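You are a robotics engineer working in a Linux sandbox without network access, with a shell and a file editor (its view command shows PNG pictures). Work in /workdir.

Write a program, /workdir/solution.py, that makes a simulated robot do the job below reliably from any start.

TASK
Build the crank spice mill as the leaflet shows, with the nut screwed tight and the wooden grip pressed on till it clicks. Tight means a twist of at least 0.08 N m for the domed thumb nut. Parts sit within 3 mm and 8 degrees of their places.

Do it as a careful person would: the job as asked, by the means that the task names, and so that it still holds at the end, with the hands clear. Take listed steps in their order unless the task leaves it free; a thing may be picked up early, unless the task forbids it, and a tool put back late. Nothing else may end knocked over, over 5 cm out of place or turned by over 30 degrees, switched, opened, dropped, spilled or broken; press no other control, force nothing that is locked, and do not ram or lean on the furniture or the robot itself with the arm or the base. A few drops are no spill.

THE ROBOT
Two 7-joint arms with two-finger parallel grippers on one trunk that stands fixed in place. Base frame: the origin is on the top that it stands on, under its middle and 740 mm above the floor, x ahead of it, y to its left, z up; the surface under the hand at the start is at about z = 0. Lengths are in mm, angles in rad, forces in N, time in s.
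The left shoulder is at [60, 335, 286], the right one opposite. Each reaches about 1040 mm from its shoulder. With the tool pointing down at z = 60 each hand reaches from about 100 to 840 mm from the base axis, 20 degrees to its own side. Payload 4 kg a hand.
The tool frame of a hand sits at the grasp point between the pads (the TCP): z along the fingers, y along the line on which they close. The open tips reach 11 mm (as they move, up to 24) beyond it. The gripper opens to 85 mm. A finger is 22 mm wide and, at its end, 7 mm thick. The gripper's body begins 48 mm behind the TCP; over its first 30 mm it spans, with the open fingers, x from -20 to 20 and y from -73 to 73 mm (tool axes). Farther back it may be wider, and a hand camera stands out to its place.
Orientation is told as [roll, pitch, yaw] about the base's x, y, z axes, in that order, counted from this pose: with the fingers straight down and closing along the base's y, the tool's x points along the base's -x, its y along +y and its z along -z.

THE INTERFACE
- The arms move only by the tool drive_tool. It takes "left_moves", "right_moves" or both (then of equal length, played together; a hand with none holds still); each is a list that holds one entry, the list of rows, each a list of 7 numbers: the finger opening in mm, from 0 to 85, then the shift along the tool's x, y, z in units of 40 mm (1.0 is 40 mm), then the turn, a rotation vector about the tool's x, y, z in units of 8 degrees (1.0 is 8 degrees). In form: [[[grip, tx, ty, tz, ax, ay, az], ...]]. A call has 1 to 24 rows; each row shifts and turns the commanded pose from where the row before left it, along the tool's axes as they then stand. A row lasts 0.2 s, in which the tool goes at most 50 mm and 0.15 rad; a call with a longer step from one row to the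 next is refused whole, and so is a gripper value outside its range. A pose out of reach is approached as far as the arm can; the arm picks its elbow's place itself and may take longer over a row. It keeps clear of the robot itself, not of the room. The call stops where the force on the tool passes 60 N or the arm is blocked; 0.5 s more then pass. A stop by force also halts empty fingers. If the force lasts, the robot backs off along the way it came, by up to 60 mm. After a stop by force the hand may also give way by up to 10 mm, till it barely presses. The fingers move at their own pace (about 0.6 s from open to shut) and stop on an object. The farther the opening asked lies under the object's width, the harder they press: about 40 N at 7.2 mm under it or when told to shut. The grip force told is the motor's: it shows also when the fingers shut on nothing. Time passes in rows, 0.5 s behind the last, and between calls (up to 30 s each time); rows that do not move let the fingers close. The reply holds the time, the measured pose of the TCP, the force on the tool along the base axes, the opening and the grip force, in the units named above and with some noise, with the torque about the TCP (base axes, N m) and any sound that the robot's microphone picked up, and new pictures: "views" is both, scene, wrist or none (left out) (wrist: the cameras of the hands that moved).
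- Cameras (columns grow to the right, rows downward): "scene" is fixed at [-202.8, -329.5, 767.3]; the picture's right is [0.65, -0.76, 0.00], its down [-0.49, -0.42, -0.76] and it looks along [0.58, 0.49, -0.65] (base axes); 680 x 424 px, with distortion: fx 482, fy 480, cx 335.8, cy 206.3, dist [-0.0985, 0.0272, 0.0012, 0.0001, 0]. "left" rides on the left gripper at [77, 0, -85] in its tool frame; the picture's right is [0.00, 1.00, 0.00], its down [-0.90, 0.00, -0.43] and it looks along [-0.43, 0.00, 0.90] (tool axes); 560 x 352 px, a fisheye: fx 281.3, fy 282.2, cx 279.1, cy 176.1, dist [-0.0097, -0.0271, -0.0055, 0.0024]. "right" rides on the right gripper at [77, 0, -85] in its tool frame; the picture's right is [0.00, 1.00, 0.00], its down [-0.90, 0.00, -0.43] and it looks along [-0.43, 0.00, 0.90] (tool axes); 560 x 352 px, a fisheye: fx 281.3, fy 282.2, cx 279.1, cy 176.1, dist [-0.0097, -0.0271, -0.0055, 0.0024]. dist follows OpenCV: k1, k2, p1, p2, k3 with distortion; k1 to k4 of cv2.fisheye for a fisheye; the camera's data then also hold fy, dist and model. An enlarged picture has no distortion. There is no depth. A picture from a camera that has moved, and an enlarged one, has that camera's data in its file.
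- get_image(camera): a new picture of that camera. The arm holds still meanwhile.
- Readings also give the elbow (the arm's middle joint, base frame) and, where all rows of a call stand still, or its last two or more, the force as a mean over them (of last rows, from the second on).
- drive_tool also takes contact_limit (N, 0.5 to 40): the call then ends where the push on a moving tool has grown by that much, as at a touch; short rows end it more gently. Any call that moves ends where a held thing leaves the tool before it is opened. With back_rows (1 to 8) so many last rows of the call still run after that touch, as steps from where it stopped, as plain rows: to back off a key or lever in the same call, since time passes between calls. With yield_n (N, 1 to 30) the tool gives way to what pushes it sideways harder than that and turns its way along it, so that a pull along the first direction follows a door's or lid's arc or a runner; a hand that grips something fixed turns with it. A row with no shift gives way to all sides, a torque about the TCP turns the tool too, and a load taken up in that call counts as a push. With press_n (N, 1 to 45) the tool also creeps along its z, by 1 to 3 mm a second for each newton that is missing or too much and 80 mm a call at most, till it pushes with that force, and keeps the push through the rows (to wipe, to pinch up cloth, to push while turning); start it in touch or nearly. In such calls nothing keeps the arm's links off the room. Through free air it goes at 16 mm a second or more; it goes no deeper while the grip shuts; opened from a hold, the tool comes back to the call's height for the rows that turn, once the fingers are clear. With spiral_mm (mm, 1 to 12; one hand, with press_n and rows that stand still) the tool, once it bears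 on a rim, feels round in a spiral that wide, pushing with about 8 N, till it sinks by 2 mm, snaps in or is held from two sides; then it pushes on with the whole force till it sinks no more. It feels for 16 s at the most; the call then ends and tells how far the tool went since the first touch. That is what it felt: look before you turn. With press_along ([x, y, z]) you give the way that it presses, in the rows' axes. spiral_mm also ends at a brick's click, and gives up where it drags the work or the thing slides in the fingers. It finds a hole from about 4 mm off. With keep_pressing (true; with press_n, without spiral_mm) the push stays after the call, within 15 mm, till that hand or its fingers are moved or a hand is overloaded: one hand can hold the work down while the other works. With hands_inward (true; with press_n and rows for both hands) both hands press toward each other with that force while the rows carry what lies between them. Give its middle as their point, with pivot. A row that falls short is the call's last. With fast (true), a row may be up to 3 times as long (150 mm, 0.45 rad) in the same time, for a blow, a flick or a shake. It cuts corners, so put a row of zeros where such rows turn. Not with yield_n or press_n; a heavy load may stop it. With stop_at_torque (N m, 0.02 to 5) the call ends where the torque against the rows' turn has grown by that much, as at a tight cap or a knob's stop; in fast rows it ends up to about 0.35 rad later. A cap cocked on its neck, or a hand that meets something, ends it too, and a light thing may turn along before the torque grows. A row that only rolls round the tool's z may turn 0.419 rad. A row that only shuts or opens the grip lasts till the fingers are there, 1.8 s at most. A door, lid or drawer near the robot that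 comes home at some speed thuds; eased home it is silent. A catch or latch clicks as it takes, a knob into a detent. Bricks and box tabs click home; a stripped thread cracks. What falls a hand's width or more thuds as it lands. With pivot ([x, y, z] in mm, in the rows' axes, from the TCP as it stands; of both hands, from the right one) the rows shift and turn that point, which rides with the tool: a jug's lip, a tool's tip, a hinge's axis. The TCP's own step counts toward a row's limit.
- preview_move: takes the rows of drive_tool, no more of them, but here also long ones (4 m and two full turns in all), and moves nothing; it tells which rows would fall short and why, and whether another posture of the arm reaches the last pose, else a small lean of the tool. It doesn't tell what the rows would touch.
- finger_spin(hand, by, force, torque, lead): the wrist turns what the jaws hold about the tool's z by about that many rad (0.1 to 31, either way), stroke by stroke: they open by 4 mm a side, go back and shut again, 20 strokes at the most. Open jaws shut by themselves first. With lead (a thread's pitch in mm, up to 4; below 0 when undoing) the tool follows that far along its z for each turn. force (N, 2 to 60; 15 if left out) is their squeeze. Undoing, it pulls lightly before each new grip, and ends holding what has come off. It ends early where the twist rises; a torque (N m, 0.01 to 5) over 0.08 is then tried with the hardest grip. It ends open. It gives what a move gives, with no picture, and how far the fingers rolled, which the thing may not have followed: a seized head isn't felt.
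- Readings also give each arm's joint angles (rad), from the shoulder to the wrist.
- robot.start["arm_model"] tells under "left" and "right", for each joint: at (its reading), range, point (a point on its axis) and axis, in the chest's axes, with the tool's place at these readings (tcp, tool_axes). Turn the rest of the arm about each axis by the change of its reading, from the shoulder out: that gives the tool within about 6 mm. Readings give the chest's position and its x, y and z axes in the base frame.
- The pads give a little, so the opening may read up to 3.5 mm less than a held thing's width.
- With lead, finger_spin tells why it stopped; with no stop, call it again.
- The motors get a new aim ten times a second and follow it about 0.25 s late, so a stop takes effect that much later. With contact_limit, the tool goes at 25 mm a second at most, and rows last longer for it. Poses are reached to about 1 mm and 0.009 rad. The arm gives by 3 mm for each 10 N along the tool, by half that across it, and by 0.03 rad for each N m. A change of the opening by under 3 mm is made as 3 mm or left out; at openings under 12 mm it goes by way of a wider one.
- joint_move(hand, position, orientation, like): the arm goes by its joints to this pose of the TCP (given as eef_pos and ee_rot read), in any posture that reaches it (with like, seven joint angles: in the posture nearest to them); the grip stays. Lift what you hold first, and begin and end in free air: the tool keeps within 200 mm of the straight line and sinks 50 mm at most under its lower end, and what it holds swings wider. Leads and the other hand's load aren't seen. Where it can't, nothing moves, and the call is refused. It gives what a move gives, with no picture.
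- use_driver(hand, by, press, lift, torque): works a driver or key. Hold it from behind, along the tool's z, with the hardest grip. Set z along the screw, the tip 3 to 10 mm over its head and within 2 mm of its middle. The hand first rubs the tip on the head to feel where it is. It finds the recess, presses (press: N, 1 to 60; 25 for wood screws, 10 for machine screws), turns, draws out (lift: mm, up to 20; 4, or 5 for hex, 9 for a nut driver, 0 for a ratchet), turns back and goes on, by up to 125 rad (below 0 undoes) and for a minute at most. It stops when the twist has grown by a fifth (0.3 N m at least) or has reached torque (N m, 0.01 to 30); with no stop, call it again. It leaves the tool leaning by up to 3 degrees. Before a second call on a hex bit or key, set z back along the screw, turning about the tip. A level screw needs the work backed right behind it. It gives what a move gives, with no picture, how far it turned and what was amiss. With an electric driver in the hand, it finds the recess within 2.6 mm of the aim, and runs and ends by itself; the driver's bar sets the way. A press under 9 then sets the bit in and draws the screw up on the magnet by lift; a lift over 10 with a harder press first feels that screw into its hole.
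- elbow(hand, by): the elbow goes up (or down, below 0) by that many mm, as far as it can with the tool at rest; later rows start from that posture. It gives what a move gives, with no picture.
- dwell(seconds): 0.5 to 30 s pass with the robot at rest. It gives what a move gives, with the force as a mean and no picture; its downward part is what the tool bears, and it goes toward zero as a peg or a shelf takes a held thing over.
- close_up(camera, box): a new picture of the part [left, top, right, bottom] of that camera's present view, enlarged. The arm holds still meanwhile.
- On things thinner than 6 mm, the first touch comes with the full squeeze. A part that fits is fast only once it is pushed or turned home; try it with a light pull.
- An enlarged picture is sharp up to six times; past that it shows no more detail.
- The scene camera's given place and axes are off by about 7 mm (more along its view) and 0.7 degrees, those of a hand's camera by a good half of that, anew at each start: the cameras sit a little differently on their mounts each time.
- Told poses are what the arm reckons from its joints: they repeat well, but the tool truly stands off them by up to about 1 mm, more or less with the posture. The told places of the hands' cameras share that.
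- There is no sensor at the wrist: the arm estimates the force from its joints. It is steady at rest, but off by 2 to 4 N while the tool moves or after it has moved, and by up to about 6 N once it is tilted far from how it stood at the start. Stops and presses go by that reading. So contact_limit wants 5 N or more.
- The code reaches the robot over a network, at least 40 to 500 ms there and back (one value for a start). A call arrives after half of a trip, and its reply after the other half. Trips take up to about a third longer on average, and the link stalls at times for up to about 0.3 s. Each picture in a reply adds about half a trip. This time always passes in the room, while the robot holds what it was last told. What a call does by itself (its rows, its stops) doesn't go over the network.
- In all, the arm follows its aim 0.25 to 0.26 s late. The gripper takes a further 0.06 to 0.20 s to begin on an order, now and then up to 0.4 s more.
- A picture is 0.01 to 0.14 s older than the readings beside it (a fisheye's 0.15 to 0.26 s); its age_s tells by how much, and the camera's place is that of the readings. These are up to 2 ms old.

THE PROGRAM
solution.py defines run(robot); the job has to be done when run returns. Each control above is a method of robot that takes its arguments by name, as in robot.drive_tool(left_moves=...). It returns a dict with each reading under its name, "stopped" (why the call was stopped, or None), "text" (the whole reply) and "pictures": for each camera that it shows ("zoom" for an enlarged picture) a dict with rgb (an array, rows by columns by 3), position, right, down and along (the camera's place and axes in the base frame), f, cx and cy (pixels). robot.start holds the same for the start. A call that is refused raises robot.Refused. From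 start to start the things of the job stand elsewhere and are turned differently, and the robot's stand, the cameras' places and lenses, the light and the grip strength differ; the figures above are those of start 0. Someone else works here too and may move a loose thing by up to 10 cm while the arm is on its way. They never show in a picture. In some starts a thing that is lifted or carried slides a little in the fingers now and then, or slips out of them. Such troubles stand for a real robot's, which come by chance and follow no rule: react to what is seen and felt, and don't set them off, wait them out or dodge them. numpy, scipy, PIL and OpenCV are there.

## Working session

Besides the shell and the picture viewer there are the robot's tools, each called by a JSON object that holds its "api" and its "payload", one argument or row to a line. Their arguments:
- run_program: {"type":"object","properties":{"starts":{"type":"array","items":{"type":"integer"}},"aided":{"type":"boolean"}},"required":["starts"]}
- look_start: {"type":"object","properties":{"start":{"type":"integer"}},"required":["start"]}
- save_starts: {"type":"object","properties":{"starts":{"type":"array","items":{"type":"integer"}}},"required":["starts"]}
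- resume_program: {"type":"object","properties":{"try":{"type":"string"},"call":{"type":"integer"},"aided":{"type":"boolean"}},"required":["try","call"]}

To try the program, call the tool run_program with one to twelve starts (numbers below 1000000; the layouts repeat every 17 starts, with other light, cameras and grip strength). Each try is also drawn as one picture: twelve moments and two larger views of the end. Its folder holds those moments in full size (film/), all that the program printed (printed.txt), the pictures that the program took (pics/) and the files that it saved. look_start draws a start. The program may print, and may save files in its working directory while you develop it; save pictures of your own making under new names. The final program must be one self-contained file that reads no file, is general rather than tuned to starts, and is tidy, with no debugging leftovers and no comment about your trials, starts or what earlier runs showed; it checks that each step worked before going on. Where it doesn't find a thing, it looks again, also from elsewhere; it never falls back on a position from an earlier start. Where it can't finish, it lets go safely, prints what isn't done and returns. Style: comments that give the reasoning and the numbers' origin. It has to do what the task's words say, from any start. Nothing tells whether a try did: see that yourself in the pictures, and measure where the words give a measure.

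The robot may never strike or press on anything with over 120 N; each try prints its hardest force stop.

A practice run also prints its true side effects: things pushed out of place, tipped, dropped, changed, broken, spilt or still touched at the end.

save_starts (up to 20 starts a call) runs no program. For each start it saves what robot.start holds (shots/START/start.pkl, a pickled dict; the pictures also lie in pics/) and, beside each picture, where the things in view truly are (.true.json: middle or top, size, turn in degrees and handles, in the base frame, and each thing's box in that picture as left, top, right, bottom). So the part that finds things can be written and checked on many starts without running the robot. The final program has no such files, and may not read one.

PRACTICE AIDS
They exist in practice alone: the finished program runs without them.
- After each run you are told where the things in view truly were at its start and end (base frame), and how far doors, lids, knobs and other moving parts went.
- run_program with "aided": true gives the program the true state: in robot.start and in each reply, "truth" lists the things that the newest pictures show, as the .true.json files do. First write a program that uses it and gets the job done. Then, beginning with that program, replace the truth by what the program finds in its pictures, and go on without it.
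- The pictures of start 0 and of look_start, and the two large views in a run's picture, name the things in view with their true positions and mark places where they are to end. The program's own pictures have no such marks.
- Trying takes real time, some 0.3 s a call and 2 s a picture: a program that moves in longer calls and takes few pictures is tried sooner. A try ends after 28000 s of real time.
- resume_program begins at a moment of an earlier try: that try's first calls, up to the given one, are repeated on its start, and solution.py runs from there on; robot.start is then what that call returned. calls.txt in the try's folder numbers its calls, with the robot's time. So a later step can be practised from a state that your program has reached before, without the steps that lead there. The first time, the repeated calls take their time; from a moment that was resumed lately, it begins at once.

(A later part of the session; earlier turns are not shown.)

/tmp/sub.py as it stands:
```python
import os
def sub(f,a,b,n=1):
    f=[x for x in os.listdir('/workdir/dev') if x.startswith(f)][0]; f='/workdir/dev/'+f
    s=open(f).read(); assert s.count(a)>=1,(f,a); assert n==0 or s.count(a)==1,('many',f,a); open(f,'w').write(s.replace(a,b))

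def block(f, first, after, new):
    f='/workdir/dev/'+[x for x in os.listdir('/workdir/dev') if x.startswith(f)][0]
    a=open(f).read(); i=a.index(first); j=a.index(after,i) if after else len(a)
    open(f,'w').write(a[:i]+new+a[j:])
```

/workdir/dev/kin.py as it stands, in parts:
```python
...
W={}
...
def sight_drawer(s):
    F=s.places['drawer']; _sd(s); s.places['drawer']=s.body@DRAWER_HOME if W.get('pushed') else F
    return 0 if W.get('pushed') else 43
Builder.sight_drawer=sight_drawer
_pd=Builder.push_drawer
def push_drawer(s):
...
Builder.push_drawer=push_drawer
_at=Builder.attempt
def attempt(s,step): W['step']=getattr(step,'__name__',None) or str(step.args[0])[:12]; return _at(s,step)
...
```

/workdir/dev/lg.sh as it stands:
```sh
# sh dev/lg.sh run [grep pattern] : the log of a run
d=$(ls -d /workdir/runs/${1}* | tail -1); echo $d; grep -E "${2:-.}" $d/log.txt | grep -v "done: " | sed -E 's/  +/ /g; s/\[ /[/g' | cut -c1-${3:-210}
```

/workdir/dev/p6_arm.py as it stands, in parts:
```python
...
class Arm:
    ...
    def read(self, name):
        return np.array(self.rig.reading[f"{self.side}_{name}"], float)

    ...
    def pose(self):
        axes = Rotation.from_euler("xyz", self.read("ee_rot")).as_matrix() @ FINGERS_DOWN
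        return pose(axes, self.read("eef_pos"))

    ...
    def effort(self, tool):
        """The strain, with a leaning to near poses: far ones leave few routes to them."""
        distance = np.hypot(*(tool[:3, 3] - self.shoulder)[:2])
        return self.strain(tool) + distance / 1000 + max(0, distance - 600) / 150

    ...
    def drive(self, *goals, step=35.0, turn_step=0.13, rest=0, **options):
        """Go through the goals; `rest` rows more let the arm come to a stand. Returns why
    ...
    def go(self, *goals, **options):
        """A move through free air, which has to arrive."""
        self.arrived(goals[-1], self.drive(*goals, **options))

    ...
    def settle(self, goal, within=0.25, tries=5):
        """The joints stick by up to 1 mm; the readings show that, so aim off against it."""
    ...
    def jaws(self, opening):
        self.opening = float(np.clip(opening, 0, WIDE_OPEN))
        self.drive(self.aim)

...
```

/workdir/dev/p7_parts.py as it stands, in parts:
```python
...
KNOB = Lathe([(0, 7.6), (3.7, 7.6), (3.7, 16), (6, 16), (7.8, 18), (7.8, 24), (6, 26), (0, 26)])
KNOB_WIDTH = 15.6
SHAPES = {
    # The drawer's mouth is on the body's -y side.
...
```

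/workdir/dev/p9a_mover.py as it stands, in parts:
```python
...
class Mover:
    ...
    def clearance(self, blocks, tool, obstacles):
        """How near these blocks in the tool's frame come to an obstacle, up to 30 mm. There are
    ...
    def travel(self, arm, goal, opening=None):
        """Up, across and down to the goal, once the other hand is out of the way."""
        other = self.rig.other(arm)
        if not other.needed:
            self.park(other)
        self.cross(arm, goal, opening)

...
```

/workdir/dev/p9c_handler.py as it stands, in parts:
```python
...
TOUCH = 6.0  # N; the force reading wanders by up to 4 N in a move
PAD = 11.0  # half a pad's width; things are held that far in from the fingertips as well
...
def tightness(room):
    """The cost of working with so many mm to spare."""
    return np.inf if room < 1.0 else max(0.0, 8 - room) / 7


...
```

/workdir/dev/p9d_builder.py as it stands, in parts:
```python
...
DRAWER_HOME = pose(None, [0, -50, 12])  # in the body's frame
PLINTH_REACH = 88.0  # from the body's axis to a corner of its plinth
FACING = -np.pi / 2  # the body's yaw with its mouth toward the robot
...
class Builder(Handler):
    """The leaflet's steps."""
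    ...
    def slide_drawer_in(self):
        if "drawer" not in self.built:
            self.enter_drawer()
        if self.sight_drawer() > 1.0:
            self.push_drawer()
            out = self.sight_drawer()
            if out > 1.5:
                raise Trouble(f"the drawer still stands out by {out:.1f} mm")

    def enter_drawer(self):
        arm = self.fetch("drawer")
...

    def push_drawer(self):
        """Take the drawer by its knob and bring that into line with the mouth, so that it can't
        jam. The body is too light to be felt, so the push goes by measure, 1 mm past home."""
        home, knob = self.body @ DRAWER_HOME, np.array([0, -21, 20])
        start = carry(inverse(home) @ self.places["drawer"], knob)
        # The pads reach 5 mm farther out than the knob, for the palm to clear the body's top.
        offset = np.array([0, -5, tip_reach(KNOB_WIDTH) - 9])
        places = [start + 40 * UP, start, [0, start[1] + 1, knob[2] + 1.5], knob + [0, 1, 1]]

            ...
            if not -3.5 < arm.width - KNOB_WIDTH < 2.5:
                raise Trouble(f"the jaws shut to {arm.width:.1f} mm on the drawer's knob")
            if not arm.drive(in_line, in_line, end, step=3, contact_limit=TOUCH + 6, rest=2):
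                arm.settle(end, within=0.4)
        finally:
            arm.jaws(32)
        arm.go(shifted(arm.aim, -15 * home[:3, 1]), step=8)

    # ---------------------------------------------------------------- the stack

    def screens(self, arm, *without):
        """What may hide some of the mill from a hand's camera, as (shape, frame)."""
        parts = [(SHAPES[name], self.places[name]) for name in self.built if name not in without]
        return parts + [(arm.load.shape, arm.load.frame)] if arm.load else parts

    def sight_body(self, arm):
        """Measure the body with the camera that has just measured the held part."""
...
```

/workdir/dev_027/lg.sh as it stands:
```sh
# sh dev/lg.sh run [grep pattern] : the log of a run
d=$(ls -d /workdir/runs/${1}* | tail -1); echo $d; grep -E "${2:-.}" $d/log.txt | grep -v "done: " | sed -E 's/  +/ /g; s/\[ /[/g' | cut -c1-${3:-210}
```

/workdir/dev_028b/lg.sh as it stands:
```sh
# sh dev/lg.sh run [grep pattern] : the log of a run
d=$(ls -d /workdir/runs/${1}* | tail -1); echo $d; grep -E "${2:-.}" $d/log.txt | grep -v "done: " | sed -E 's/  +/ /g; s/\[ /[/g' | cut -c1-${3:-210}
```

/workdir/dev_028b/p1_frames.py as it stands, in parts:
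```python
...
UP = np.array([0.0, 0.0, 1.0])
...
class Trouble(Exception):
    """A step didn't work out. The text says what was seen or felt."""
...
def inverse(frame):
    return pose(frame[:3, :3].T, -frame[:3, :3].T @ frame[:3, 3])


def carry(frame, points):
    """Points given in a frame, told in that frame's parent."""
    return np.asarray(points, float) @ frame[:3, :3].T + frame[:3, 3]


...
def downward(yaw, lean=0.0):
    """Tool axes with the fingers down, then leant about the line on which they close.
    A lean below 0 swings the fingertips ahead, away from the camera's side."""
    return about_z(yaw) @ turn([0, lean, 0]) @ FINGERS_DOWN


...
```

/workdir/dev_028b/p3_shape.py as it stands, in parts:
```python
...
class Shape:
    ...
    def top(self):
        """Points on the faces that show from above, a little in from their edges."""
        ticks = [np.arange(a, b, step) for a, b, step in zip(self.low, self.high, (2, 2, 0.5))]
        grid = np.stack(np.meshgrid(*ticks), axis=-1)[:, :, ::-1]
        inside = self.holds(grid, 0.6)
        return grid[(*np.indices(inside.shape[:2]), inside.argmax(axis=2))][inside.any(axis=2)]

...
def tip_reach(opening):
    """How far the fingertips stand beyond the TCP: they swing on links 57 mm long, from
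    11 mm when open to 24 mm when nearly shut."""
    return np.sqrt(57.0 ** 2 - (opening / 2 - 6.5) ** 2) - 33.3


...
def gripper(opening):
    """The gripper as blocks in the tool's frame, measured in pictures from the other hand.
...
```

```bash
cd /workdir; for s in 34 35 38 39 41 42 43 44 45 46 49 50; do sh dev/lg.sh 029_start$s "\] drawer |trouble: the drawer|inspect .* body" 170 | head -12; done
```

```text
/workdir/runs/029_start34
[73 v35 152s] inspect left body True [0.75 0.64] [433.4 171.1 0. ][0. 0. 9.3] TRUE d[-0.4 -0.1 -0. ] yaw -81 tilt 0
[98 v40 195s] inspect left body True [0.68 0.64] [398.6 170.4 0. ][0. 0. -90.] TRUE d[0.4 -0.4 0. ] yaw -90 tilt 0
[174 v54 341s] inspect left body True [0.63 0.7 ] [399.2 171.2 0. ][0. 0. -90.6] TRUE d[-0.2 -0.2 0. ] yaw -91 tilt 0
[179 v55 355s] drawer 42.618416183081365 [0.57] [306.6 172.4 8.4][6.9 0. -90.4] TRUE d[-0. -1.2 -0.3] yaw -91 tilt 7
[197 v57 396s] inspect left body True [0.68 0.72] [399.9 171.3 0. ][0. 0. -90.4] TRUE d[0.1 -0.3 -0. ] yaw -91 tilt 0
[202 v58 411s] drawer -0.2626294683702781 [0.52] [350.2 172.1 12. ][0. 0. -90.5] TRUE d[-0.2 -0.9 0.6] yaw -91 tilt 0
/workdir/runs/029_start35
[70 v35 152s] inspect right body True [0.68 0.56] [353.3 -101. 0. ][0. 0. 40.1] TRUE d[-0.3 0. -0. ] yaw 40 tilt 0
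[114 v42 262s] inspect right body True [0.6 0.51] [398.3 -100.4 0. ][0. 0. -90.1] TRUE d[-0.3 0.4 0. ] yaw -90 tilt 0
[161 v51 356s] inspect right body True [0.6 0.53] [398.4 -99.8 0. ][0. 0. -90.5] TRUE d[-0.4 -0.2 -0. ] yaw -90 tilt 0
[167 v52 375s] drawer 44.037361268350026 [0.56] [304.3 -99.2 7.7][6.9 0. -90.1] TRUE d[0.2 0.3 0.5] yaw -90 tilt 7
[187 v54 419s] inspect right body True [0.58 0.54] [401.4 -99.7 0. ][0. 0. -90.6] TRUE d[-0.4 -0.3 -0. ] yaw -91 tilt 0
[193 v55 438s] drawer 2.3044498069432393 [0.63] [349.1 -100.4 12. ][0. 0. -90.2] TRUE d[-0.1 0.5 0.6] yaw -91 tilt 0
[193 v55 438s] trouble: the drawer still stands out by 2.3 mm
[201 v57 460s] inspect right body True [0.58 0.54] [401.4 -99.8 0. ][0. 0. -90.7] TRUE d[-0.4 -0.2 -0. ] yaw -91 tilt 0
[207 v58 478s] drawer 2.307152093878699 [0.61] [349.1 -100.3 12. ][0. 0. -90.1] TRUE d[-0.1 0.3 0.6] yaw -91 tilt 0
[232 v60 525s] inspect right body True [0.56 0.53] [405.7 -99.4 0. ][0. 0. -90.4] TRUE d[-0.7 0.4 -0. ] yaw -90 tilt 0
[238 v61 544s] drawer 2.3880328062890044 [0.73] [353.3 -100.7 12. ][0. 0. -90.2] TRUE d[-0.3 0.8 0.6] yaw -90 tilt 0
/workdir/runs/029_start38
[71 v35 152s] inspect left body True [0.71 0.5 ] [319.5 72.2 0. ][0. 0. 83.1] TRUE d[-0.5 -1.2 -0. ] yaw 83 tilt 0
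[104 v42 235s] inspect left body True [0.75 0.57] [400. 71.5 0. ][0. 0. -89.8] TRUE d[0. -0.5 0. ] yaw -90 tilt 0
[148 v51 324s] inspect left body True [0.69 0.59] [400. 70.8 0. ][0. 0. -89.3] TRUE d[0. -0.8 0. ] yaw -89 tilt 0
[154 v52 342s] drawer 42.76685884892214 [0.65] [307.2 69.8 8.4][6.9 0. -90. ] TRUE d[0.3 0.2 -0.3] yaw -90 tilt 7
[178 v54 393s] inspect left body False [0.06 0.18] [403.5 72. 0. ][0. 0. -89.2] TRUE d[18.5 0. -0. ] yaw -89 tilt 0
[186 v58 409s] inspect left body True [0.72 0.59] [421.6 72.4 0. ][0. 0. 0.7] TRUE d[0.4 -0.4 0. ] yaw -89 tilt 0
[191 v59 425s] drawer 20.815987178822184 [0.61] [350.8 69.8 12. ][0. 0. -88.9] TRUE d[0.2 -0.4 0.6] yaw -89 tilt 0
[191 v59 425s] trouble: the drawer still stands out by 20.8 mm
[199 v61 446s] inspect left body True [0.73 0.57] [421.7 72. 0. ][0. 0. -89.3] TRUE d[0.3 -0. 0. ] yaw -89 tilt 0
[204 v62 463s] drawer 20.901488585906577 [0.59] [350.8 69.9 12. ][0. 0. -88.9] TRUE d[0.2 -0.5 0.6] yaw -89 tilt 0
[226 v64 512s] inspect left body False [0.12 0.12] [425.4 72.2 0. ][0. 0. -89.1] TRUE d[11.6 -0.2 0. ] yaw -89 tilt 0
/workdir/runs/029_start39
[82 v37 199s] inspect right body True [0.55 0.61] [290.8 194.7 0. ][0. 0. 20.8] TRUE d[0.2 -0.7 0. ] yaw -159 tilt 0
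[117 v43 269s] inspect left body True [0.57 0.65] [339.5 193.8 0. ][0. 0. -90.7] TRUE d[-0.5 -0.8 0. ] yaw -91 tilt 0
[184 v57 416s] inspect left body True [0.63 0.67] [339.6 193.4 0. ][0. 0. -90.4] TRUE d[-0.6 -1.4 -0. ] yaw -90 tilt 0
[190 v58 434s] drawer 42.59335941075642 [0.61] [247. 193.8 8.4][6.9 0. -90.3] TRUE d[-0.5 -0.7 -0.3] yaw -90 tilt 7
[212 v60 483s] inspect left body True [0.67 0.71] [340.9 193.4 0. ][0. 0. -90.7] TRUE d[0.1 -0.4 -0. ] yaw -91 tilt 0
[217 v61 499s] drawer 0.8059539723005287 [0.59] [290.1 194.3 12. ][0. 0. -90.] TRUE d[-1.1 -1.3 0.6] yaw -91 tilt 0
/workdir/runs/029_start41
[73 v35 149s] inspect left body True [0.62 0.44] [396.4 95.5 0. ][0. 0. 54.5] TRUE d[0.6 -0.5 -0. ] yaw -125 tilt 0
[105 v40 210s] inspect left body True [0.62 0.51] [400.5 95.6 0. ][0. 0. -90.] TRUE d[0.5 -0.6 0. ] yaw -90 tilt 0
[172 v54 329s] inspect left body True [0.63 0.55] [400.8 97.5 0. ][0. 0. -91.1] TRUE d[0.2 -0.5 -0. ] yaw -91 tilt 0
[177 v55 344s] drawer 43.200577201422504 [0.58] [307.5 97.2 8.4][6.9 0. -90. ] TRUE d[0. -0.2 -0.3] yaw -90 tilt 7
[201 v57 390s] inspect left body True [0.64 0.54] [401.7 97. 0. ][0. 0. -91.2] TRUE d[0.3 0. -0. ] yaw -91 tilt 0
[206 v58 405s] drawer 0.6009179222907619 [0.59] [351.1 98.2 12. ][0. 0. -91.3] TRUE d[-0.1 -0.6 0.6] yaw -91 tilt 0
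/workdir/runs/029_start42
[76 v37 174s] inspect left body True [0.6 0.59] [346. 168.6 0. ][0. 0. 67.3] TRUE d[-1. 0.4 -0. ] yaw 67 tilt 0
[111 v44 262s] inspect left body True [0.6 0.57] [399.5 168.2 0. ][0. 0. -89.9] TRUE d[-0.5 -0.2 0. ] yaw -90 tilt 0
[185 v58 419s] inspect left body True [0.61 0.62] [399.5 169.7 0. ][0. 0. -90.6] TRUE d[-0.5 0.3 0. ] yaw -91 tilt 0
[191 v59 436s] drawer 42.48195646564267 [0.6] [307. 170. 8.4][6.9 0. -90. ] TRUE d[0.6 -0. -0.3] yaw -90 tilt 7
[215 v61 489s] inspect left body False [0.07 0.18] [397.6 170.1 0. ][0. 0. -90.6] TRUE d[23.4 -0.1 -0. ] yaw -91 tilt 0
[223 v65 506s] inspect left body True [0.6 0.54] [421.4 169.6 0. ][0. 0. -0.6] TRUE d[-0.4 0.4 0. ] yaw -91 tilt 0
[228 v66 522s] drawer 20.55164829036454 [0.54] [350.8 170.2 12. ][0. 0. -90.7] TRUE d[0.2 0.2 0.6] yaw -91 tilt 0
[228 v66 522s] trouble: the drawer still stands out by 20.6 mm
[236 v68 544s] inspect left body True [0.56 0.53] [421.3 169.6 0. ][0. 0. -90.5] TRUE d[-0.3 0.4 -0. ] yaw -91 tilt 0
[241 v69 560s] drawer 20.14464723666231 [0.56] [351.1 170.1 12. ][0. 0. -90.6] TRUE d[-0.1 0.2 0.6] yaw -91 tilt 0
[265 v71 609s] inspect left body False [0.05 0.18] [419.5 169.9 0. ][0. 0. -90.4] TRUE d[21.5 0.1 0. ] yaw -90 tilt 0
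/workdir/runs/029_start43
[80 v37 163s] inspect right body True [0.69 0.53] [375.3 -84.2 -0. ][0. 0. 81.] TRUE d[0.7 1.2 0. ] yaw -9 tilt 0
[113 v43 236s] inspect right body True [0.64 0.55] [400.6 -93.5 0. ][0. 0. -89.9] TRUE d[0.4 0.5 0. ] yaw -90 tilt 0
[161 v52 324s] inspect right body True [0.62 0.59] [401. -92.8 0. ][0. 0. -90.4] TRUE d[0. 0.8 -0. ] yaw -90 tilt 0
[166 v53 342s] drawer 43.391204437381816 [0.59] [307.6 -93. 8.4][6.9 0. -89.7] TRUE d[-0. 0.8 -0.3] yaw -89 tilt 7
[187 v55 385s] inspect right body True [0.65 0.58] [403. -92.7 0. ][0. 0. -90.7] TRUE d[-0. 0.7 -0. ] yaw -90 tilt 0
[192 v56 403s] drawer 0.21765286081466684 [0.61] [352.8 -91.2 12. ][0. 0. -90.4] TRUE d[0.2 0.4 0.6] yaw -90 tilt 0
/workdir/runs/029_start44
[73 v35 155s] inspect right body True [0.56 0.55] [410.8 -141.7 0. ][0. 0. 25.4] TRUE d[0.2 -0.3 0. ] yaw 25 tilt 0
[117 v42 268s] inspect right body True [0.46 0.53] [398.7 -142.2 0. ][0. 0. -89.5] TRUE d[0.3 -0.8 -0. ] yaw -89 tilt 0
[169 v51 365s] inspect right body True [0.55 0.45] [398.7 -141.4 0. ][0. 0. -90.3] TRUE d[0.3 0.4 0. ] yaw -90 tilt 0
[176 v52 384s] drawer 41.758163864088374 [0.55] [306.9 -141.8 8.4][6.9 0. -89.2] TRUE d[-0.4 -0.6 -0.3] yaw -89 tilt 7
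[200 v54 430s] inspect right body True [0.49 0.56] [399.3 -140.8 0. ][0. 0. -90.1] TRUE d[0.7 -0.2 0. ] yaw -90 tilt 0
[207 v55 449s] drawer -1.122944642493792 [0.56] [350.4 -141.3 12. ][0. 0. -90.5] TRUE d[-0.4 -0.5 0.6] yaw -90 tilt 0
/workdir/runs/029_start45
[72 v35 160s] inspect left body True [0.6 0.58] [370.9 91.1 0. ][0. 0. 79.1] TRUE d[0.1 -0.1 0. ] yaw 79 tilt 0
[111 v42 247s] inspect left body True [0.52 0.58] [392.3 89.5 0. ][0. 0. -89.9] TRUE d[-0.3 -0.5 -0. ] yaw -90 tilt 0
[176 v56 374s] inspect left body True [0.61 0.56] [392.5 91.3 0. ][0. 0. -90.9] TRUE d[0.5 -0.3 -0. ] yaw -91 tilt 0
[181 v57 390s] drawer 44.05448800708467 [0.58] [298.5 91.8 7.7][6.9 -0. -90. ] TRUE d[1.1 0.2 0.5] yaw -90 tilt 7
[205 v59 439s] inspect left body True [0.63 0.6 ] [397.7 91.3 0. ][0. 0. -91.1] TRUE d[0.3 -0.3 -0. ] yaw -91 tilt 0
[210 v60 456s] drawer 4.103550504862596 [0.49] [343.6 92.2 12. ][0. 0. -90.6] TRUE d[1.4 0.1 0.6] yaw -91 tilt 0
[210 v60 456s] trouble: the drawer still stands out by 4.1 mm
[218 v62 476s] inspect left body True [0.69 0.6 ] [398.2 91. 0. ][0. 0. -91.] TRUE d[-0.2 0. 0. ] yaw -91 tilt 0
[223 v63 493s] drawer 4.527562571036356 [0.5] [343.7 92.1 12. ][0. 0. -90.7] TRUE d[1.3 0.2 0.6] yaw -91 tilt 0
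[243 v65 534s] inspect left body True [0.7 0.6] [403.2 91. 0. ][0. 0. -91.3] TRUE d[-0.2 -0. 0. ] yaw -91 tilt 0
[248 v66 551s] drawer 3.485523991397031 [0.48] [349.7 92. 12. ][0. 0. -90.8] TRUE d[1.3 0.4 0.6] yaw -91 tilt 0
/workdir/runs/029_start46
[74 v37 160s] inspect left body True [0.51 0.49] [329.6 255. 0. ][0. 0. 19.2] TRUE d[0.4 0. 0. ] yaw 19 tilt 0
[107 v44 239s] inspect left body True [0.67 0.63] [390. 255.7 0. ][0. 0. -89.8] TRUE d[-0. 0.3 0. ] yaw -90 tilt 0
[173 v58 377s] inspect left body True [0.6 0.63] [390.4 254.6 0. ][0. 0. -89.] TRUE d[0.6 0.4 0. ] yaw -89 tilt 0
[178 v59 391s] drawer 42.65086314763175 [0.48] [297.8 253.2 8.4][6.9 0. -89.8] TRUE d[-0.3 -0.3 -0.3] yaw -90 tilt 7
[197 v61 434s] inspect left body True [0.64 0.71] [392.1 254.6 0. ][0. 0. -88.9] TRUE d[0.9 0.4 0. ] yaw -89 tilt 0
[202 v62 448s] drawer 0.19087998346418544 [0.59] [341.9 253.8 12. ][0. 0. -88.7] TRUE d[0.1 0.5 0.6] yaw -89 tilt 0
/workdir/runs/029_start49
[76 v37 147s] inspect left body True [0.59 0.52] [318.3 89.9 0. ][0. 0. 0.5] TRUE d[-0.3 0.1 -0. ] yaw -180 tilt 0
[107 v43 207s] inspect left body True [0.68 0.57] [398. 91.9 0. ][0. 0. -89.9] TRUE d[-0. 0.1 -0. ] yaw -90 tilt 0
[154 v52 291s] inspect left body True [0.66 0.57] [398. 91.2 0. ][0. 0. -89.5] TRUE d[0. -0.2 -0. ] yaw -90 tilt 0
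[160 v53 307s] drawer 43.143566951262756 [0.61] [304.8 90. 8.4][6.9 0. -90. ] TRUE d[0.7 1. -0.3] yaw -90 tilt 7
[184 v55 351s] inspect left body False [0.1 0.26] [395.3 91.9 0. ][0. 0. -89.6] TRUE d[11.7 0.1 0. ] yaw -90 tilt 0
[192 v59 366s] inspect left body True [0.64 0.54] [407.1 92. 0. ][0. 0. 0.4] TRUE d[-0.1 0. 0. ] yaw -90 tilt 0
[197 v60 381s] drawer 8.854793088652627 [0.48] [348.3 90. 12. ][0. 0. -89.5] TRUE d[0.7 0.7 0.6] yaw -89 tilt 0
[197 v60 381s] trouble: the drawer still stands out by 8.9 mm
[205 v62 400s] inspect left body True [0.67 0.55] [407.3 91.9 0. ][0. 0. -89.6] TRUE d[-0.3 0.1 0. ] yaw -90 tilt 0
[211 v63 417s] drawer 8.508547136610105 [0.52] [348.8 89.9 12. ][0. 0. -89.4] TRUE d[0.2 0.8 0.6] yaw -89 tilt 0
[234 v65 458s] inspect left body True [0.67 0.55] [408.7 92.3 0. ][0. 0. -89.7] TRUE d[0.3 -0.3 -0. ] yaw -90 tilt 0
/workdir/runs/029_start50
[74 v37 145s] inspect right body True [0.62 0.57] [314.3 -89.3 0. ][0. 0. 41.1] TRUE d[-0.3 0.3 -0. ] yaw 131 tilt 0
[112 v44 248s] inspect right body True [0.64 0.56] [400.5 -90.4 0. ][0. 0. -89.8] TRUE d[-0.5 0.4 0. ] yaw -90 tilt 0
[159 v53 340s] inspect right body True [0.67 0.59] [400.6 -92.5 0. ][0. 0. -88.6] TRUE d[-0.6 0.5 -0. ] yaw -89 tilt 0
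[165 v54 358s] drawer 42.411947007387084 [0.53] [308.2 -94.6 8.4][6.9 0. -89.7] TRUE d[-0.6 1.4 -0.3] yaw -90 tilt 7
[186 v56 402s] inspect right body True [0.61 0.49] [402.8 -92.8 0. ][0. 0. -88.4] TRUE d[0.2 0.8 0. ] yaw -89 tilt 0
[191 v57 420s] drawer 1.2599604752809341 [0.63] [351.6 -94.5 12. ][0. 0. -88.2] TRUE d[-0.6 0.6 0.6] yaw -89 tilt 0
```

```bash
cd /workdir; cp -r dev dev_029; cat > /tmp/e.py <<'EOF'
exec(open('/tmp/sub.py').read())
sub('p9d','''        if self.sight_drawer() > 1.0:
            self.push_drawer()
            out = self.sight_drawer()
''','''        out = self.sight_drawer()
        if out > 1.0:
            self.push_drawer(out)
            out = self.sight_drawer()
''')
block('p9d','    def push_drawer(self):','    # ---------------------------------------------------------------- the stack','''    def at_knob(self, yaw, middle, farther):
        """The tool's pose with the pads so much farther out than the middle of the drawer's
        knob, which is told in the frame of the drawer at home."""
        place = middle + [0, -farther, tip_reach(0) - 9]
        return self.body @ DRAWER_HOME @ pose(downward(yaw), place)

    def push_drawer(self, out):
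        """Push on the knob's end with the side of the shut fingers: a drawer that is held
        binds, and takes the body along. The body is too light to be felt, so the push goes by
        measure, 1.5 mm past home."""
        def pusher(yaw, out):
            return self.at_knob(yaw, KNOB_MIDDLE, 5 + PAD + out)

        def cost(option):
            arm, yaw = option
            obstacles = self.obstacles(arm, ["drawer"])
            return max(arm.effort(tool) + tightness(self.clearance(gripper(32), tool, obstacles))
                       for tool in (pusher(yaw, out), pusher(yaw, 0)))

        arm, yaw = min(itertools.product(self.rig.arms, (-np.pi / 2, np.pi / 2)), key=cost)
        if out > LYING_FLAT + 6:
            self.level_drawer(arm, yaw)
            arm.go(pusher(yaw, LYING_FLAT + 10), step=8, rest=1)
            arm.jaws(0)
        else:
            self.travel(arm, pusher(yaw, out + 10), 0)
        if not arm.drive(pusher(yaw, -1.5), step=3, contact_limit=TOUCH + 4, rest=2):
            arm.settle(pusher(yaw, -1.5), within=0.4)
        arm.go(pusher(yaw, 14), step=8)

    def level_drawer(self, arm, yaw):
        """A drawer that hangs over the plinth's edge jams when it is pushed. Lift it by its
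        knob, and bring it in till it lies flat. The pads reach 5 mm farther out than the knob's
        middle, for the palm to clear the body's top."""
        start = carry(inverse(self.body @ DRAWER_HOME) @ self.places["drawer"], KNOB_MIDDLE)
        over, there, lifted, end = (self.at_knob(yaw, middle, 5) for middle in (
            start + 40 * UP, start, KNOB_MIDDLE + [0, start[1] - KNOB_MIDDLE[1] + 1, 1.5],
            KNOB_MIDDLE + [0, -LYING_FLAT, 1]))
        self.travel(arm, over, 32)
        if arm.drive(there, step=4, contact_limit=TOUCH + 2, rest=1):
            raise Trouble("the fingers met something on their way down to the drawer's knob")
        arm.settle(there, within=0.5)
        arm.jaws(KNOB_WIDTH - 8)
        try:
            if not -3.5 < arm.width - KNOB_WIDTH < 2.5:
                raise Trouble(f"the jaws shut to {arm.width:.1f} mm on the drawer's knob")
            arm.drive(lifted, lifted, end, step=3, contact_limit=TOUCH + 6, rest=2)
        finally:
            arm.jaws(32)

''')
sub('p9d','''PLINTH_REACH =''','''LYING_FLAT = 25.0  # how far out the drawer still lies flat; at 43 mm it tips
PLINTH_REACH =''')
sub('p7','''KNOB_WIDTH = 15.6
''','''KNOB_WIDTH, KNOB_MIDDLE = 15.6, np.array([0.0, -21.0, 20.0])  # in the drawer's frame
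''')
EOF
python3 /tmp/e.py; python3 - <<'EOF'
s=open('/workdir/dev/kin.py').read()
a=s.index('_pd=Builder.push_drawer'); b=s.index('_at=Builder.attempt')
s=s[:a]+'''_pd=Builder.push_drawer; _ld=Builder.level_drawer
def level_drawer(s,*a):
    s.rig.robot.stop={'left':KNOB_WIDTH,'right':KNOB_WIDTH}; _ld(s,*a); s.rig.robot.stop={'left':0,'right':0}
def push_drawer(s,out): _pd(s,out); W['pushed']=1
Builder.push_drawer=push_drawer; Builder.level_drawer=level_drawer
'''+s[b:]
open('/workdir/dev/kin.py','w').write(s)
EOF
cat dev/off.py; sh dev/lg.sh 029_start38 "." 200 | sed -n '/STEP 11/,$p' | head -90
```

```text
"""offline helpers"""
import sys,pickle,os,time,glob,json,types
sys.path.insert(0,'/workdir/dev')
from mont import mont
for _f in sorted(glob.glob('/workdir/dev/p[0-9]*_*.py')): exec(compile(open(_f).read(),_f,'exec'))
np.set_printoptions(suppress=True,precision=2,linewidth=200)
class FakeArm:
    def __init__(s,side): s.side=side; s.mount=NOMINAL_MOUNT.copy()
def thaw(d,arms):
    rgb=cv2.imdecode(np.frombuffer(d['png'],np.uint8),1); t=d['told']
    pic=dict(rgb=rgb,f=d['focal'][0],fy=d['focal'][1],cx=d['centre'][0],cy=d['centre'][1],model=d['lens'],dist=d['dist'],right=t[:3,0],down=t[:3,1],along=t[:3,2],position=t[:3,3])
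    a=arms.get(d['side'])
    if a: a.pose=d['tool']; a.width=d['opening']
    v=View(pic,a); v.tag=d['tag']; v.side=d['side']; v.used_mount=d['mount']; return v
def load(path):
    arms={s:FakeArm(s) for s in('left','right')}
    return [thaw(d,arms) for d in pickle.load(open(path,'rb'))],arms
def overlay(v,shape,frame,others=(),gamma=.7,im=None,col=(0,255,0)):
    if im is None: im=np.uint8(255*(v.rgb[:,:,::-1]/255.)**gamma).copy()
    p,d=visible_edges(shape,frame,v,others)
    for q in v.project(p): cv2.circle(im,tuple(np.int32(q*16)),14,col,-1,cv2.LINE_AA,4)
    return im
def section(v,frame,rr,zz,s=12,gamma=.7,step=5):
    """picture warped onto the plane through the frame's z axis that faces the camera (or a given heading)"""
    e=carry(inverse(frame),v.camera[:3,3]); side=level(heading(e)+np.pi/2)
    return plane(v,frame,np.zeros(3),side,UP,(-rr,rr),zz,s,gamma,step)
def plane(v,frame,o,a,b,ar,br,s=12,gamma=.7,step=5):
    A,B=np.meshgrid(np.arange(ar[0],ar[1],1/s),np.arange(br[1],br[0],-1/s))
    im=sample(v.rgb,v.project(carry(frame,np.array(o)+A[...,None]*np.array(a)+B[...,None]*np.array(b))))[:,:,::-1]
    im=np.uint8(255*(im/255.)**gamma).copy()
    for x in range(int(np.ceil(ar[0]/step)*step),int(ar[1]),step):
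        c=int(round((x-ar[0])*s)); im[::3,c]=(0,255,0) if x%(2*step) else (255,255,0)
        if x%(2*step)==0: cv2.putText(im,str(x),(c+2,12),0,.42,(0,0,255),1)
    for y in range(int(np.ceil(br[0]/step)*step),int(br[1]),step):
        r=min(im.shape[0]-1,int(round((br[1]-y)*s))); im[r,::3]=(0,255,0) if y%(2*step) else (255,255,0)
        if y%(2*step)==0: cv2.putText(im,str(y),(2,r-2),0,.42,(0,0,255),1)
    return im
def hcat(ims):
    h=max(i.shape[0] for i in ims); return np.hstack([np.pad(i,((0,h-i.shape[0]),(0,4),(0,0))) for i in ims])
def vcat(ims):
    w=max(i.shape[1] for i in ims); return np.vstack([np.pad(i,((0,4),(0,w-i.shape[1]),(0,0))) for i in ims])
def desc(F): return f"{F[:3,3]} {np.degrees(Rotation.from_matrix(F[:3,:3]).as_euler('xyz'))}"
def load2(run):
    V,arms=load(sorted(glob.glob(f'/workdir/runs/{run}*'))[-1]+'/D.pkl')
    for v in V:
        if v.arm: v.arm.mount=v.used_mount
    return V,arms
NAMES={'body':'mill body','drawer':'grounds drawer','ring burr':'ring burr','spindle':'burr spindle','hopper':'brass hopper','cover':'hopper cover','collar':'spacer collar','setting ring':'setting ring','crank':'crank arm','nut':'domed thumb nut','grip':'crank grip','burr tray':'burr tray','crank tray':'crank tray','leaflet':'leaflet'}
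def true_frame(name,t):
    R=about_z(np.radians(t['yaw'])); sh=SHAPES[name]
    return pose(R,np.array(t['centre'])-R@sh.middle)
def survey_data(s):
    d=glob.glob(f'/workdir/runs/0[12]*_start{s}')[0]; V,arms=load(d+'/D.pkl'); T=pickle.load(open(d+'/T.pkl','rb'))
    from layouts import truths
    T={**{k:v for k,v in truths(s%17).items()},**T}
    return V,arms,{n:T[k] for n,k in NAMES.items()}
def calibrated(s):
    V,arms,T=survey_data(s); M=pickle.load(open('/workdir/dev/M.pkl','rb'))[s]
    for k,a in arms.items(): a.mount=M[k]
    return V,arms,T
[619 v131 1462s] STEP 11 real 2171s
[624 v133 1471s] inspect right grip True [0.49 0.5 ] [141.2 -203.2 0. ][0. 0. 0.] TRUE d[-0.3 0.2 0.5] yaw 6 tilt 0
[624 v133 1471s] grasp grip right cost 0.65 [148.3 -201.3 35.1][180. 37.2 15. ] open 42.8 strain 0.0
[636 v135 1487s] held grip w 27.6 [0.61] [141.5 -202.9 -0.2][0.6 -2.5 0.1] J [0.5 0.8 -0.1 2.3 -0.2 0.7 -0.2] TRUE d[-0.1 0. 0.6] yaw 6 tilt 0
[639 v135 1495s] HEARD ['heard: thud']
[639 v135 1495s] STOP drive_tool stopped in row 4 (right hand): the held thing left the tool; the commanded pose is now the measured one
[639 v135 1495s] SHORT right [0.6 0.7 -0.1 1.4 -0.5 1.4 -0.9] model [0.6 0.7 0. 1.4 -0.6 1.4 -0.9] goal [427.9 161. 247.1][180. 37.2 -45. ] [0.6 0.8 0. 1. -0.6 1.5 -1.3] time: 1495.4 | right joints al
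[639 v135 1495s] trouble: the right hand fell 135 mm and 0.29 rad short (stopped in row 4 (right hand): the held thing left the tool; the commanded pose is now the measured one)
[639 v135 1495s] at arrived < go < cross < travel < put_on < press_grip_on < attempt [('left', '[296.3 559.2 244.8][179.9 0. 44.5]', 40.0), ('right', '[347.1 62. 204.7][179.7 37.2 -28.6]', 0.0)]
[639 v135 1495s] load grip [339.8 65.7 169.6][-0.2 -0.1 -43.5] TRUE d[182.1 -82.7 -172.1] yaw 66 tilt 85
[639 v135 1495s] landing grip [339.8 65.7 0.6][-0.2 -0.1 -43.5] TRUE d[182.1 -82.7 -3.1] yaw 66 tilt 85
[651 v138 1529s] inspect left grip False [0.05 0.11 0.06] [342.1 65.4 2.2][-11. 6.1 -44.5] TRUE d[176.4 -83.4 -4.3] yaw 66 tilt 85
[651 v138 1529s] the grip is not where it was
[651 v138 1529s] seek grip
[662 v143 1554s] inspect left grip False [0.35 0.38 0.3 ] [530.4 -18.4 0.8][1.6 -26.4 -12.4] TRUE d[-1.2 0.3 -1.6] yaw 66 tilt 85
[673 v146 1583s] inspect right grip False [0.3 0.27 0.34] [516.8 -4.9 12.1][-16.5 85.6 -96.7] TRUE d[2.4 4.1 0.7] yaw 66 tilt 85
[688 v151 1633s] inspect left grip False [0.27 0.31 0.29] [389.4 66.5 0. ][0. 0. 136.9] TRUE d[132.7 -83.5 -2.5] yaw 66 tilt 85
[694 v154 1651s] inspect left grip False [0.08 0.09 0.07] [394.6 191.6 10.9][6.1 86. 90.2] TRUE d[125.7 -225. 2. ] yaw 66 tilt 85
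[710 v159 1697s] inspect left grip False [0.32 0.31 0.3 ] [391.2 62. 38.8][-165.1 62.9 18.1] TRUE d[145.5 -78.6 -17.4] yaw 66 tilt 85
[725 v164 1742s] inspect right grip False [0.06 0.15 0.09] [405.5 -20.8 0. ][0. 0. 88.6] TRUE d[116.4 3.7 -2.5] yaw 66 tilt 85
[731 v167 1755s] inspect right grip False [0.07 0.18 0.18] [374. -20.6 4. ][0. 0. 97.3] TRUE d[148. 3.5 -6.5] yaw 66 tilt 85
[745 v172 1800s] inspect left grip False [0.06 0.06 0.11] [394.1 165.9 6.9][63.3 79. -24.8] TRUE d[127.4 -166.5 5.8] yaw 66 tilt 85
[753 v175 1830s] inspect left grip False [0.31 0.37 0.18] [389.4 63.2 0. ][0. 0. 20.5] TRUE d[132.5 -80.2 -2.5] yaw 66 tilt 85
[765 v180 1860s] inspect right grip False [0.14 0.15 0.16] [532.1 2.9 -7.9][27.7 43.5 -89.6] TRUE d[-2.5 -9.8 11.3] yaw 66 tilt 85
[771 v183 1873s] inspect right grip False [0.12 0.25 0.21] [522.9 -38. 30. ][1. 13.8 47.4] TRUE d[-3.9 18.3 -32. ] yaw 66 tilt 85
[783 v188 1913s] inspect left grip False [0.03 0.03 0.13] [483.8 187.7 39.8][37.2 73.9 -52.7] TRUE d[38.5 -188.6 -29.4] yaw 66 tilt 85
[790 v191 1935s] inspect left grip False [0.04 0.03 0.11] [471.6 179.1 24.9][5.1 78.4 -88.5] TRUE d[51.4 -179.9 -14.1] yaw 66 tilt 85
[792 v191 1950s] SHORT left [-1.3 0.5 0.4 1.5 -0.2 1.2 -0.2] model [-1.6 0.4 0. 1.5 -0. 1.2 -0.4] goal [40.1 -136.9 250.7][-180. 0. -113.3] [-1.6 0.4 0. 1.5 0. 1.2 -0.4] time: 1949.6 | left joints all
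[794 v192 1954s] SHORT left [-1.4 0.4 0.2 1.5 -0.1 1.2 0.8] model [-1.5 0.4 0. 1.5 -0. 1.2 0.7] goal [86.8 -132.1 250.7][180. 0. -44.2] [-1.5 0.4 0. 1.5 -0. 1.2 0.7] time: 1954.2 | left joints allow a
[798 v194 1961s] SHORT left [-1.1 1. 0.2 1. -0.2 1.2 0.1] model [-1.2 0.9 0. 1. -0. 1.2 0. ] goal [273.8 -258.2 98.6][180. 0. -69.7] [-1.2 0.9 0. 1.1 0. 1.2 0. ] time: 1961.1 | left joints allow a tur
[800 v195 1966s] SHORT left [-1.3 0.9 -0.1 1. 0.1 1.2 1.3] model [-1.2 0.9 0. 1. -0. 1.2 1.4] goal [271.9 -256.2 98.6][180. 0. 10.5] [-1.2 0.9 0. 1.1 0. 1.1 1.4] time: 1965.7 | left joints allow a tur
[801 v196 1966s] inspect left grip False [0.1 0.08 0.11] [273.8 -266.6 12.2][117.8 58.3 -151.6] TRUE d[249.5 233.7 5.9] yaw 66 tilt 85
[804 v197 1974s] SHORT left [-1.2 0.9 0.2 1.1 -0.2 1.2 0.1] model [-1.3 0.9 0. 1.1 -0. 1.1 0. ] goal [240.3 -257.5 104.7][180. 0. -72.6] [-1.3 0.9 0. 1.1 0. 1.1 0. ] time: 1973.9 | left joints allow a
[806 v198 1979s] SHORT left [-1.3 0.9 -0.1 1.1 0.1 1.1 1.4] model [-1.3 0.9 0. 1.1 -0. 1.1 1.4] goal [238.5 -255.4 104.7][180. 0. 7.6] [-1.3 0.9 0. 1.1 0. 1.1 1.4] time: 1979.0 | left joints allow a t
[807 v199 1979s] inspect left grip False [0.04 0.09 0.06] [240.3 -262.7 28.4][-174.3 51.6 -73.5] TRUE d[283.8 232.9 -4.1] yaw 66 tilt 85
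[807 v199 1979s] looking for the grip: the left hand has no free way
[807 v199 1979s] at find_way < cross < travel < face < overlook < seek_round < seek [('left', '[245.6 -259.8 107.3][179.8 -0.1 8.4]', 85.2), ('right', '[381.1 -400.9 245.7][-179.8 -0.1 -12.5]', 85.2)]
[823 v204 2050s] inspect right grip False [0.15 0.13 0.1 ] [426.2 -267.3 16.9][129.3 76.7 -135.2] TRUE d[97.6 234.1 -0.5] yaw 66 tilt 85
[829 v207 2062s] inspect right grip False [0.13 0.16 0.08] [392.9 -266.7 18.3][-173.4 73.2 -75.7] TRUE d[131.1 234.1 0.5] yaw 66 tilt 85
[844 v212 2104s] inspect left grip False [0.34 0.36 0.32] [530.9 -16.8 0.6][-3.3 28.9 173.4] TRUE d[-0.8 -0.1 -1. ] yaw 66 tilt 85
[853 v215 2129s] inspect right grip False [0.13 0.19 0.26] [527.3 19.3 -6.1][-170.3 78.7 98.8] TRUE d[-5. -20.1 23.3] yaw 66 tilt 85
[866 v220 2169s] inspect left grip False [0.08 0.07 0.06] [438.4 210.8 0. ][0. 0. -137.1] TRUE d[83.7 -227.8 -2.5] yaw 66 tilt 85
[872 v223 2187s] inspect left grip False [0.11 0.13 0.05] [373.1 199.5 27.2][-174.2 66.1 -89.6] TRUE d[147.3 -231.5 -6.5] yaw 66 tilt 85
[884 v228 2221s] inspect left grip False [0.07 0.07 0.06] [618.9 329.4 5. ][178.4 59.4 86.8] TRUE d[-96.6 -332.2 17.5] yaw 66 tilt 85
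[897 v233 2252s] inspect right grip False [0.09 0.11 0.11] [535.3 -175.7 35.1][-157.2 55.8 -79.5] TRUE d[-17.3 145.2 -12.5] yaw 66 tilt 85
[909 v238 2281s] inspect left grip False [0.08 0.1 0.09] [238.6 499.2 -4.6][35.1 70. -59.6] TRUE d[285.2 -500.5 14. ] yaw 66 tilt 85
[921 v240 2331s] looking for the grip: the right hand can't get a view of [79. -390. 20.]
[921 v240 2331s] at face < look < inspect < <genexpr> < seek_round < seek [('left', '[293. 555.3 244.3][179.7 0. 44.6]', 85.2), ('right', '[213.3 -380.3 308.3][179.8 31.4 -3.1]', 85.2)]
[925 v241 2346s] SHORT left [1.3 0.2 -0.9 1.9 0.2 1.5 0.2] model [2.1 0.1 0. 1.9 0.1 1.4 0.4] goal [-20.8 582.6 278.4][-180. 17.2 141.6] [2. 0.1 0. 1.9 0.1 1.4 0.4] time: 2345.6 | left joints allow a 
[933 v245 2362s] inspect left grip False [0.09 0.1 0.09] [264.8 498.7 1.3][-30.7 58.6 -131. ] TRUE d[258.8 -501. 5.4] yaw 66 tilt 85
[933 v245 2362s] trouble: the grip is not to be found
[933 v245 2362s] at seek < locate < pick < fetch < put_on < press_grip_on < attempt [('left', '[268.7 482.7 87.5][179.8 0.4 118.6]', 85.2), ('right', '[381.5 -400.6 245.6][179.9 0. -12.7]', 85.2)]
[934 v245 2365s] seek grip
[952 v252 2421s] inspect right grip False [0.12 0.14 0.14] [392.8 3.3 12.3][0.2 -2.5 -89.3] TRUE d[129.3 -20.9 -14.8] yaw 66 tilt 85
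[965 v255 2468s] inspect left grip False [0.15 0.28 0.34] [397.5 55.3 21.8][67.7 73.1 -108.9] TRUE d[140.9 -71.6 -9.5] yaw 66 tilt 85
[978 v260 2499s] inspect left grip False [0.06 0.1 0.08] [372.3 201.5 21.6][162. 53.6 -122. ] TRUE d[147.3 -231.8 1.7] yaw 66 tilt 85
[985 v263 2519s] inspect left grip False [0.09 0.09 0.05] [436.4 209.9 0. ][0. 0. 177.2] TRUE d[85.7 -226.9 -2.5] yaw 66 tilt 85
[1000 v270 2555s] inspect right grip False [0.17 0.19 0.22] [523.1 -16.8 4. ][0. 0. -39.3] TRUE d[-1.1 -0.2 -6.5] yaw 66 tilt 85
[1006 v273 2568s] inspect right grip False [0.32 0.36 0.28] [533.2 -21.4 6.2][-23.4 -30. 11.1] TRUE d[-2.5 -0.6 -5.4] yaw 66 tilt 85
[1022 v278 2621s] inspect right grip False [0.11 0.17 0.1 ] [425.6 -21.8 42. ][154.7 87.3 -114.1] TRUE d[96.8 -11.6 -27.2] yaw 66 tilt 85
[1028 v281 2640s] inspect right grip False [0.1 0.15 0.14] [397.5 -16.7 9.2][-25.9 -10.7 99.9] TRUE d[131.1 3.6 -9.8] yaw 66 tilt 85
[1045 v286 2690s] inspect right grip False [0.16 0.13 0.1 ] [402.2 -267. 8.9][142.4 73.1 -127.1] TRUE d[120.3 234. 9. ] yaw 66 tilt 85
[1063 v291 2747s] inspect right grip False [0.11 0.12 0.13] [595.2 -151.4 0.1][19.5 45.4 115.8] TRUE d[-73.3 121.9 3.1] yaw 66 tilt 85
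[1066 v291 2771s] SHORT left [1.2 0.3 -1.2 1.9 0.3 1.1 -0.4] model [2.1 0.2 0. 1.9 -0. 1.1 -0. ] goal [-109.9 639.3 245. ][180. 0. 118.8] [2.1 0.2 0. 1.9 -0. 1.1 -0. ] time: 2770.6 | left joints allow
[1068 v291 2774s] looking for the grip: the left hand fell 11 mm and 0.01 rad short (no reason given)
[1068 v291 2774s] at arrived < go < cross < travel < face < overlook < seek_round < seek [('left', '[-114.2 630.5 240.7][-179.9 0.4 119.2]', 85.2), ('right', '[377.5 -399.9 244.4][179.9 0.1 -13.6]', 8
[1086 v298 2824s] inspect left grip False [0.05 0.07 0.07] [616.4 331.6 -4.3][-15.3 51.6 -107.9] TRUE d[-94.8 -335.4 8.5] yaw 66 tilt 85
[1104 v303 2878s] inspect left grip False [0.3 0.33 0.24] [388.8 68. 0. ][0. 0. -109.1] TRUE d[133.2 -84.9 -2.5] yaw 66 tilt 85
[1114 v306 2901s] inspect right grip False [0.09 0.1 0.12] [316.6 -1.8 17.5][-149.5 66.4 115.8] TRUE d[207.3 0.2 2.3] yaw 66 tilt 85
[1128 v311 2939s] inspect left grip False [0.08 0.07 0.06] [239.8 -266.8 13.8][160.7 71.2 -110.5] TRUE d[282.2 234.1 5.3] yaw 66 tilt 85
[1134 v314 2951s] inspect left grip False [0.08 0.09 0.08] [255.6 -262.4 21.8][-177.7 46.9 -76.3] TRUE d[268.6 233.6 3.5] yaw 66 tilt 85
[1139 v314 2983s] SHORT right [1. -0.2 -0.8 2.1 -0.1 1.2 -0. ] model [2. -0.1 0. 2.1 0. 1.1 -0.2] goal [-269.3 -176. 265. ][180. 0. 151.7] [2.7 0.2 0. 1.8 0. 1.2 -0.1] time: 2982.8 | right hand out of
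[1139 v314 2983s] looking for the grip: the right hand fell 246 mm and 0.92 rad short (out of reach)
[1139 v314 2983s] at arrived < go < cross < travel < face < overlook < seek_round < seek [('left', '[297.8 562. 243.9][-179.9 -0.3 44.3]', 85.2), ('right', '[-31.7 -110.6 264.2][179.8 0.1 99. ]', 85.2
[1151 v319 3016s] inspect right grip False [0.26 0.24 0.25] [526.6 -18. 0. ][0. 0. -81.5] TRUE d[-4.6 1.1 -2.5] yaw 66 tilt 85
[1160 v322 3035s] inspect right grip False [0.28 0.3 0.36] [520.6 -35. 18. ][-158.3 72.9 -64.3] TRUE d[2.3 2.1 0.6] yaw 66 tilt 85
[1174 v327 3077s] inspect left grip False [0.09 0.08 0.08] [65.1 253.2 -0. ][-1.7 44.5 88.9] TRUE d[457.2 -281.8 2.3] yaw 66 tilt 85
[1181 v330 3098s] inspect left grip False [0.27 0.42 0.19] [389.7 65.3 0. ][0. 0. -102.6] TRUE d[132.3 -82.2 -2.5] yaw 66 tilt 85
[1181 v330 3098s] trouble: the grip is not to be found
[1181 v330 3098s] at seek < pick < fetch < put_on < press_grip_on < attempt [('left', '[332.4 27.4 139.8][179.8 -0.1 38.9]', 85.2), ('right', '[383.9 -401.3 242.2][180. 0.3 -12.1]', 85.2)]
[1182 v330 3101s] seek grip
[1200 v337 3150s] inspect right grip False [0.06 0.16 0.1 ] [396.1 11.8 0. ][0. 0. -60.6] TRUE d[125.9 -28.8 -2.5] yaw 66 tilt 85
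[1209 v340 3176s] inspect left grip False [0.06 0.05 0.11] [79. 253.1 36.5][95.2 79.5 -170.6] TRUE d[444.2 -286.6 -22.2] yaw 66 tilt 85
[1220 v345 3207s] inspect left grip False [0.07 0.1 0.05] [438.3 209. 11.4][59.8 70.4 -118.4] TRUE d[100. -225.9 -0.2] yaw 66 tilt 85
[1229 v348 3228s] inspect right grip False [0.08 0.08 0.07] [326.6 225.4 26.1][70.8 73. -113.7] TRUE d[211.7 -243.9 -13.6] yaw 66 tilt 85
[1246 v355 3271s] inspect right grip False [0.29 0.34 0.28] [533. -17.2 7.8][-8.4 -30.5 16.3] TRUE d[-2.5 0.2 -7.9] yaw 66 tilt 85
[1255 v358 3298s] inspect left grip False [0.28 0.3 0.3 ] [509.1 -23.5 19.3][156.6 62.4 171. ] TRUE d[-1.3 2.1 1.8] yaw 66 tilt 85
[1266 v363 3328s] inspect left grip True [0.42 0.42 0.61] [391.1 41. 9.8][169.9 67.2 68.8] TRUE d[133.6 -43. 10.6] yaw 66 tilt 85
[1272 v366 3342s] inspect left grip True [0.73 0.73] [388.2 44.3 7.1][174. 56.4 84.1] TRUE d[133.4 -47.6 16. ] yaw 66 tilt 85
[1272 v366 3342s] trouble: no hand can get at the grip
```

```bash
cd /workdir; export OMP_NUM_THREADS=1; cat dev/ov.py | head -30; python3 dev/ov.py 029_start38 4 330 138-145 209-211 362 && echo ok
```

```text
"""python3 dev/ov.py run cols size view_no... -> /tmp/a.png ; green = best fit, red = start"""
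exec(open('/workdir/dev/off.py').read())
run=sorted(glob.glob(f'/workdir/runs/{sys.argv[1]}*'))[-1]
D=pickle.load(open(run+'/D.pkl','rb')); F=pickle.load(open(run+'/F.pkl','rb')); ALL=SHAPES|dict(TIP=TIP,CRANK_END=CRANK_END)
ims=[]; nos=[]
for a in sys.argv[4:]:
    nos+=list(range(int(a.split('-')[0]),int(a.split('-')[1])+1)) if '-' in a else [int(a)]
for i in nos:
    d=D[i]; arms={s:FakeArm(s) for s in('left','right')}; v=thaw(d,arms); v.arm.mount=d['mount']
    im=np.uint8(255*(v.rgb[:,:,::-1]/255.)**.7).copy(); f=F.get(i); t=f"{i} {d['tag']}"
    if f and not os.environ.get('RAW'):
        overlay(v,ALL[f['name']],f['frame'],[(ALL[n],p) for n,p in f['others']],im=im); t+=f" {f['name']} {f['share']:.2f}"
    cv2.putText(im,t,(4,22),0,.7,(0,0,255),2); ims.append(im)
mont(ims,'/tmp/a.png',int(sys.argv[2]),int(sys.argv[3]))
ok
```

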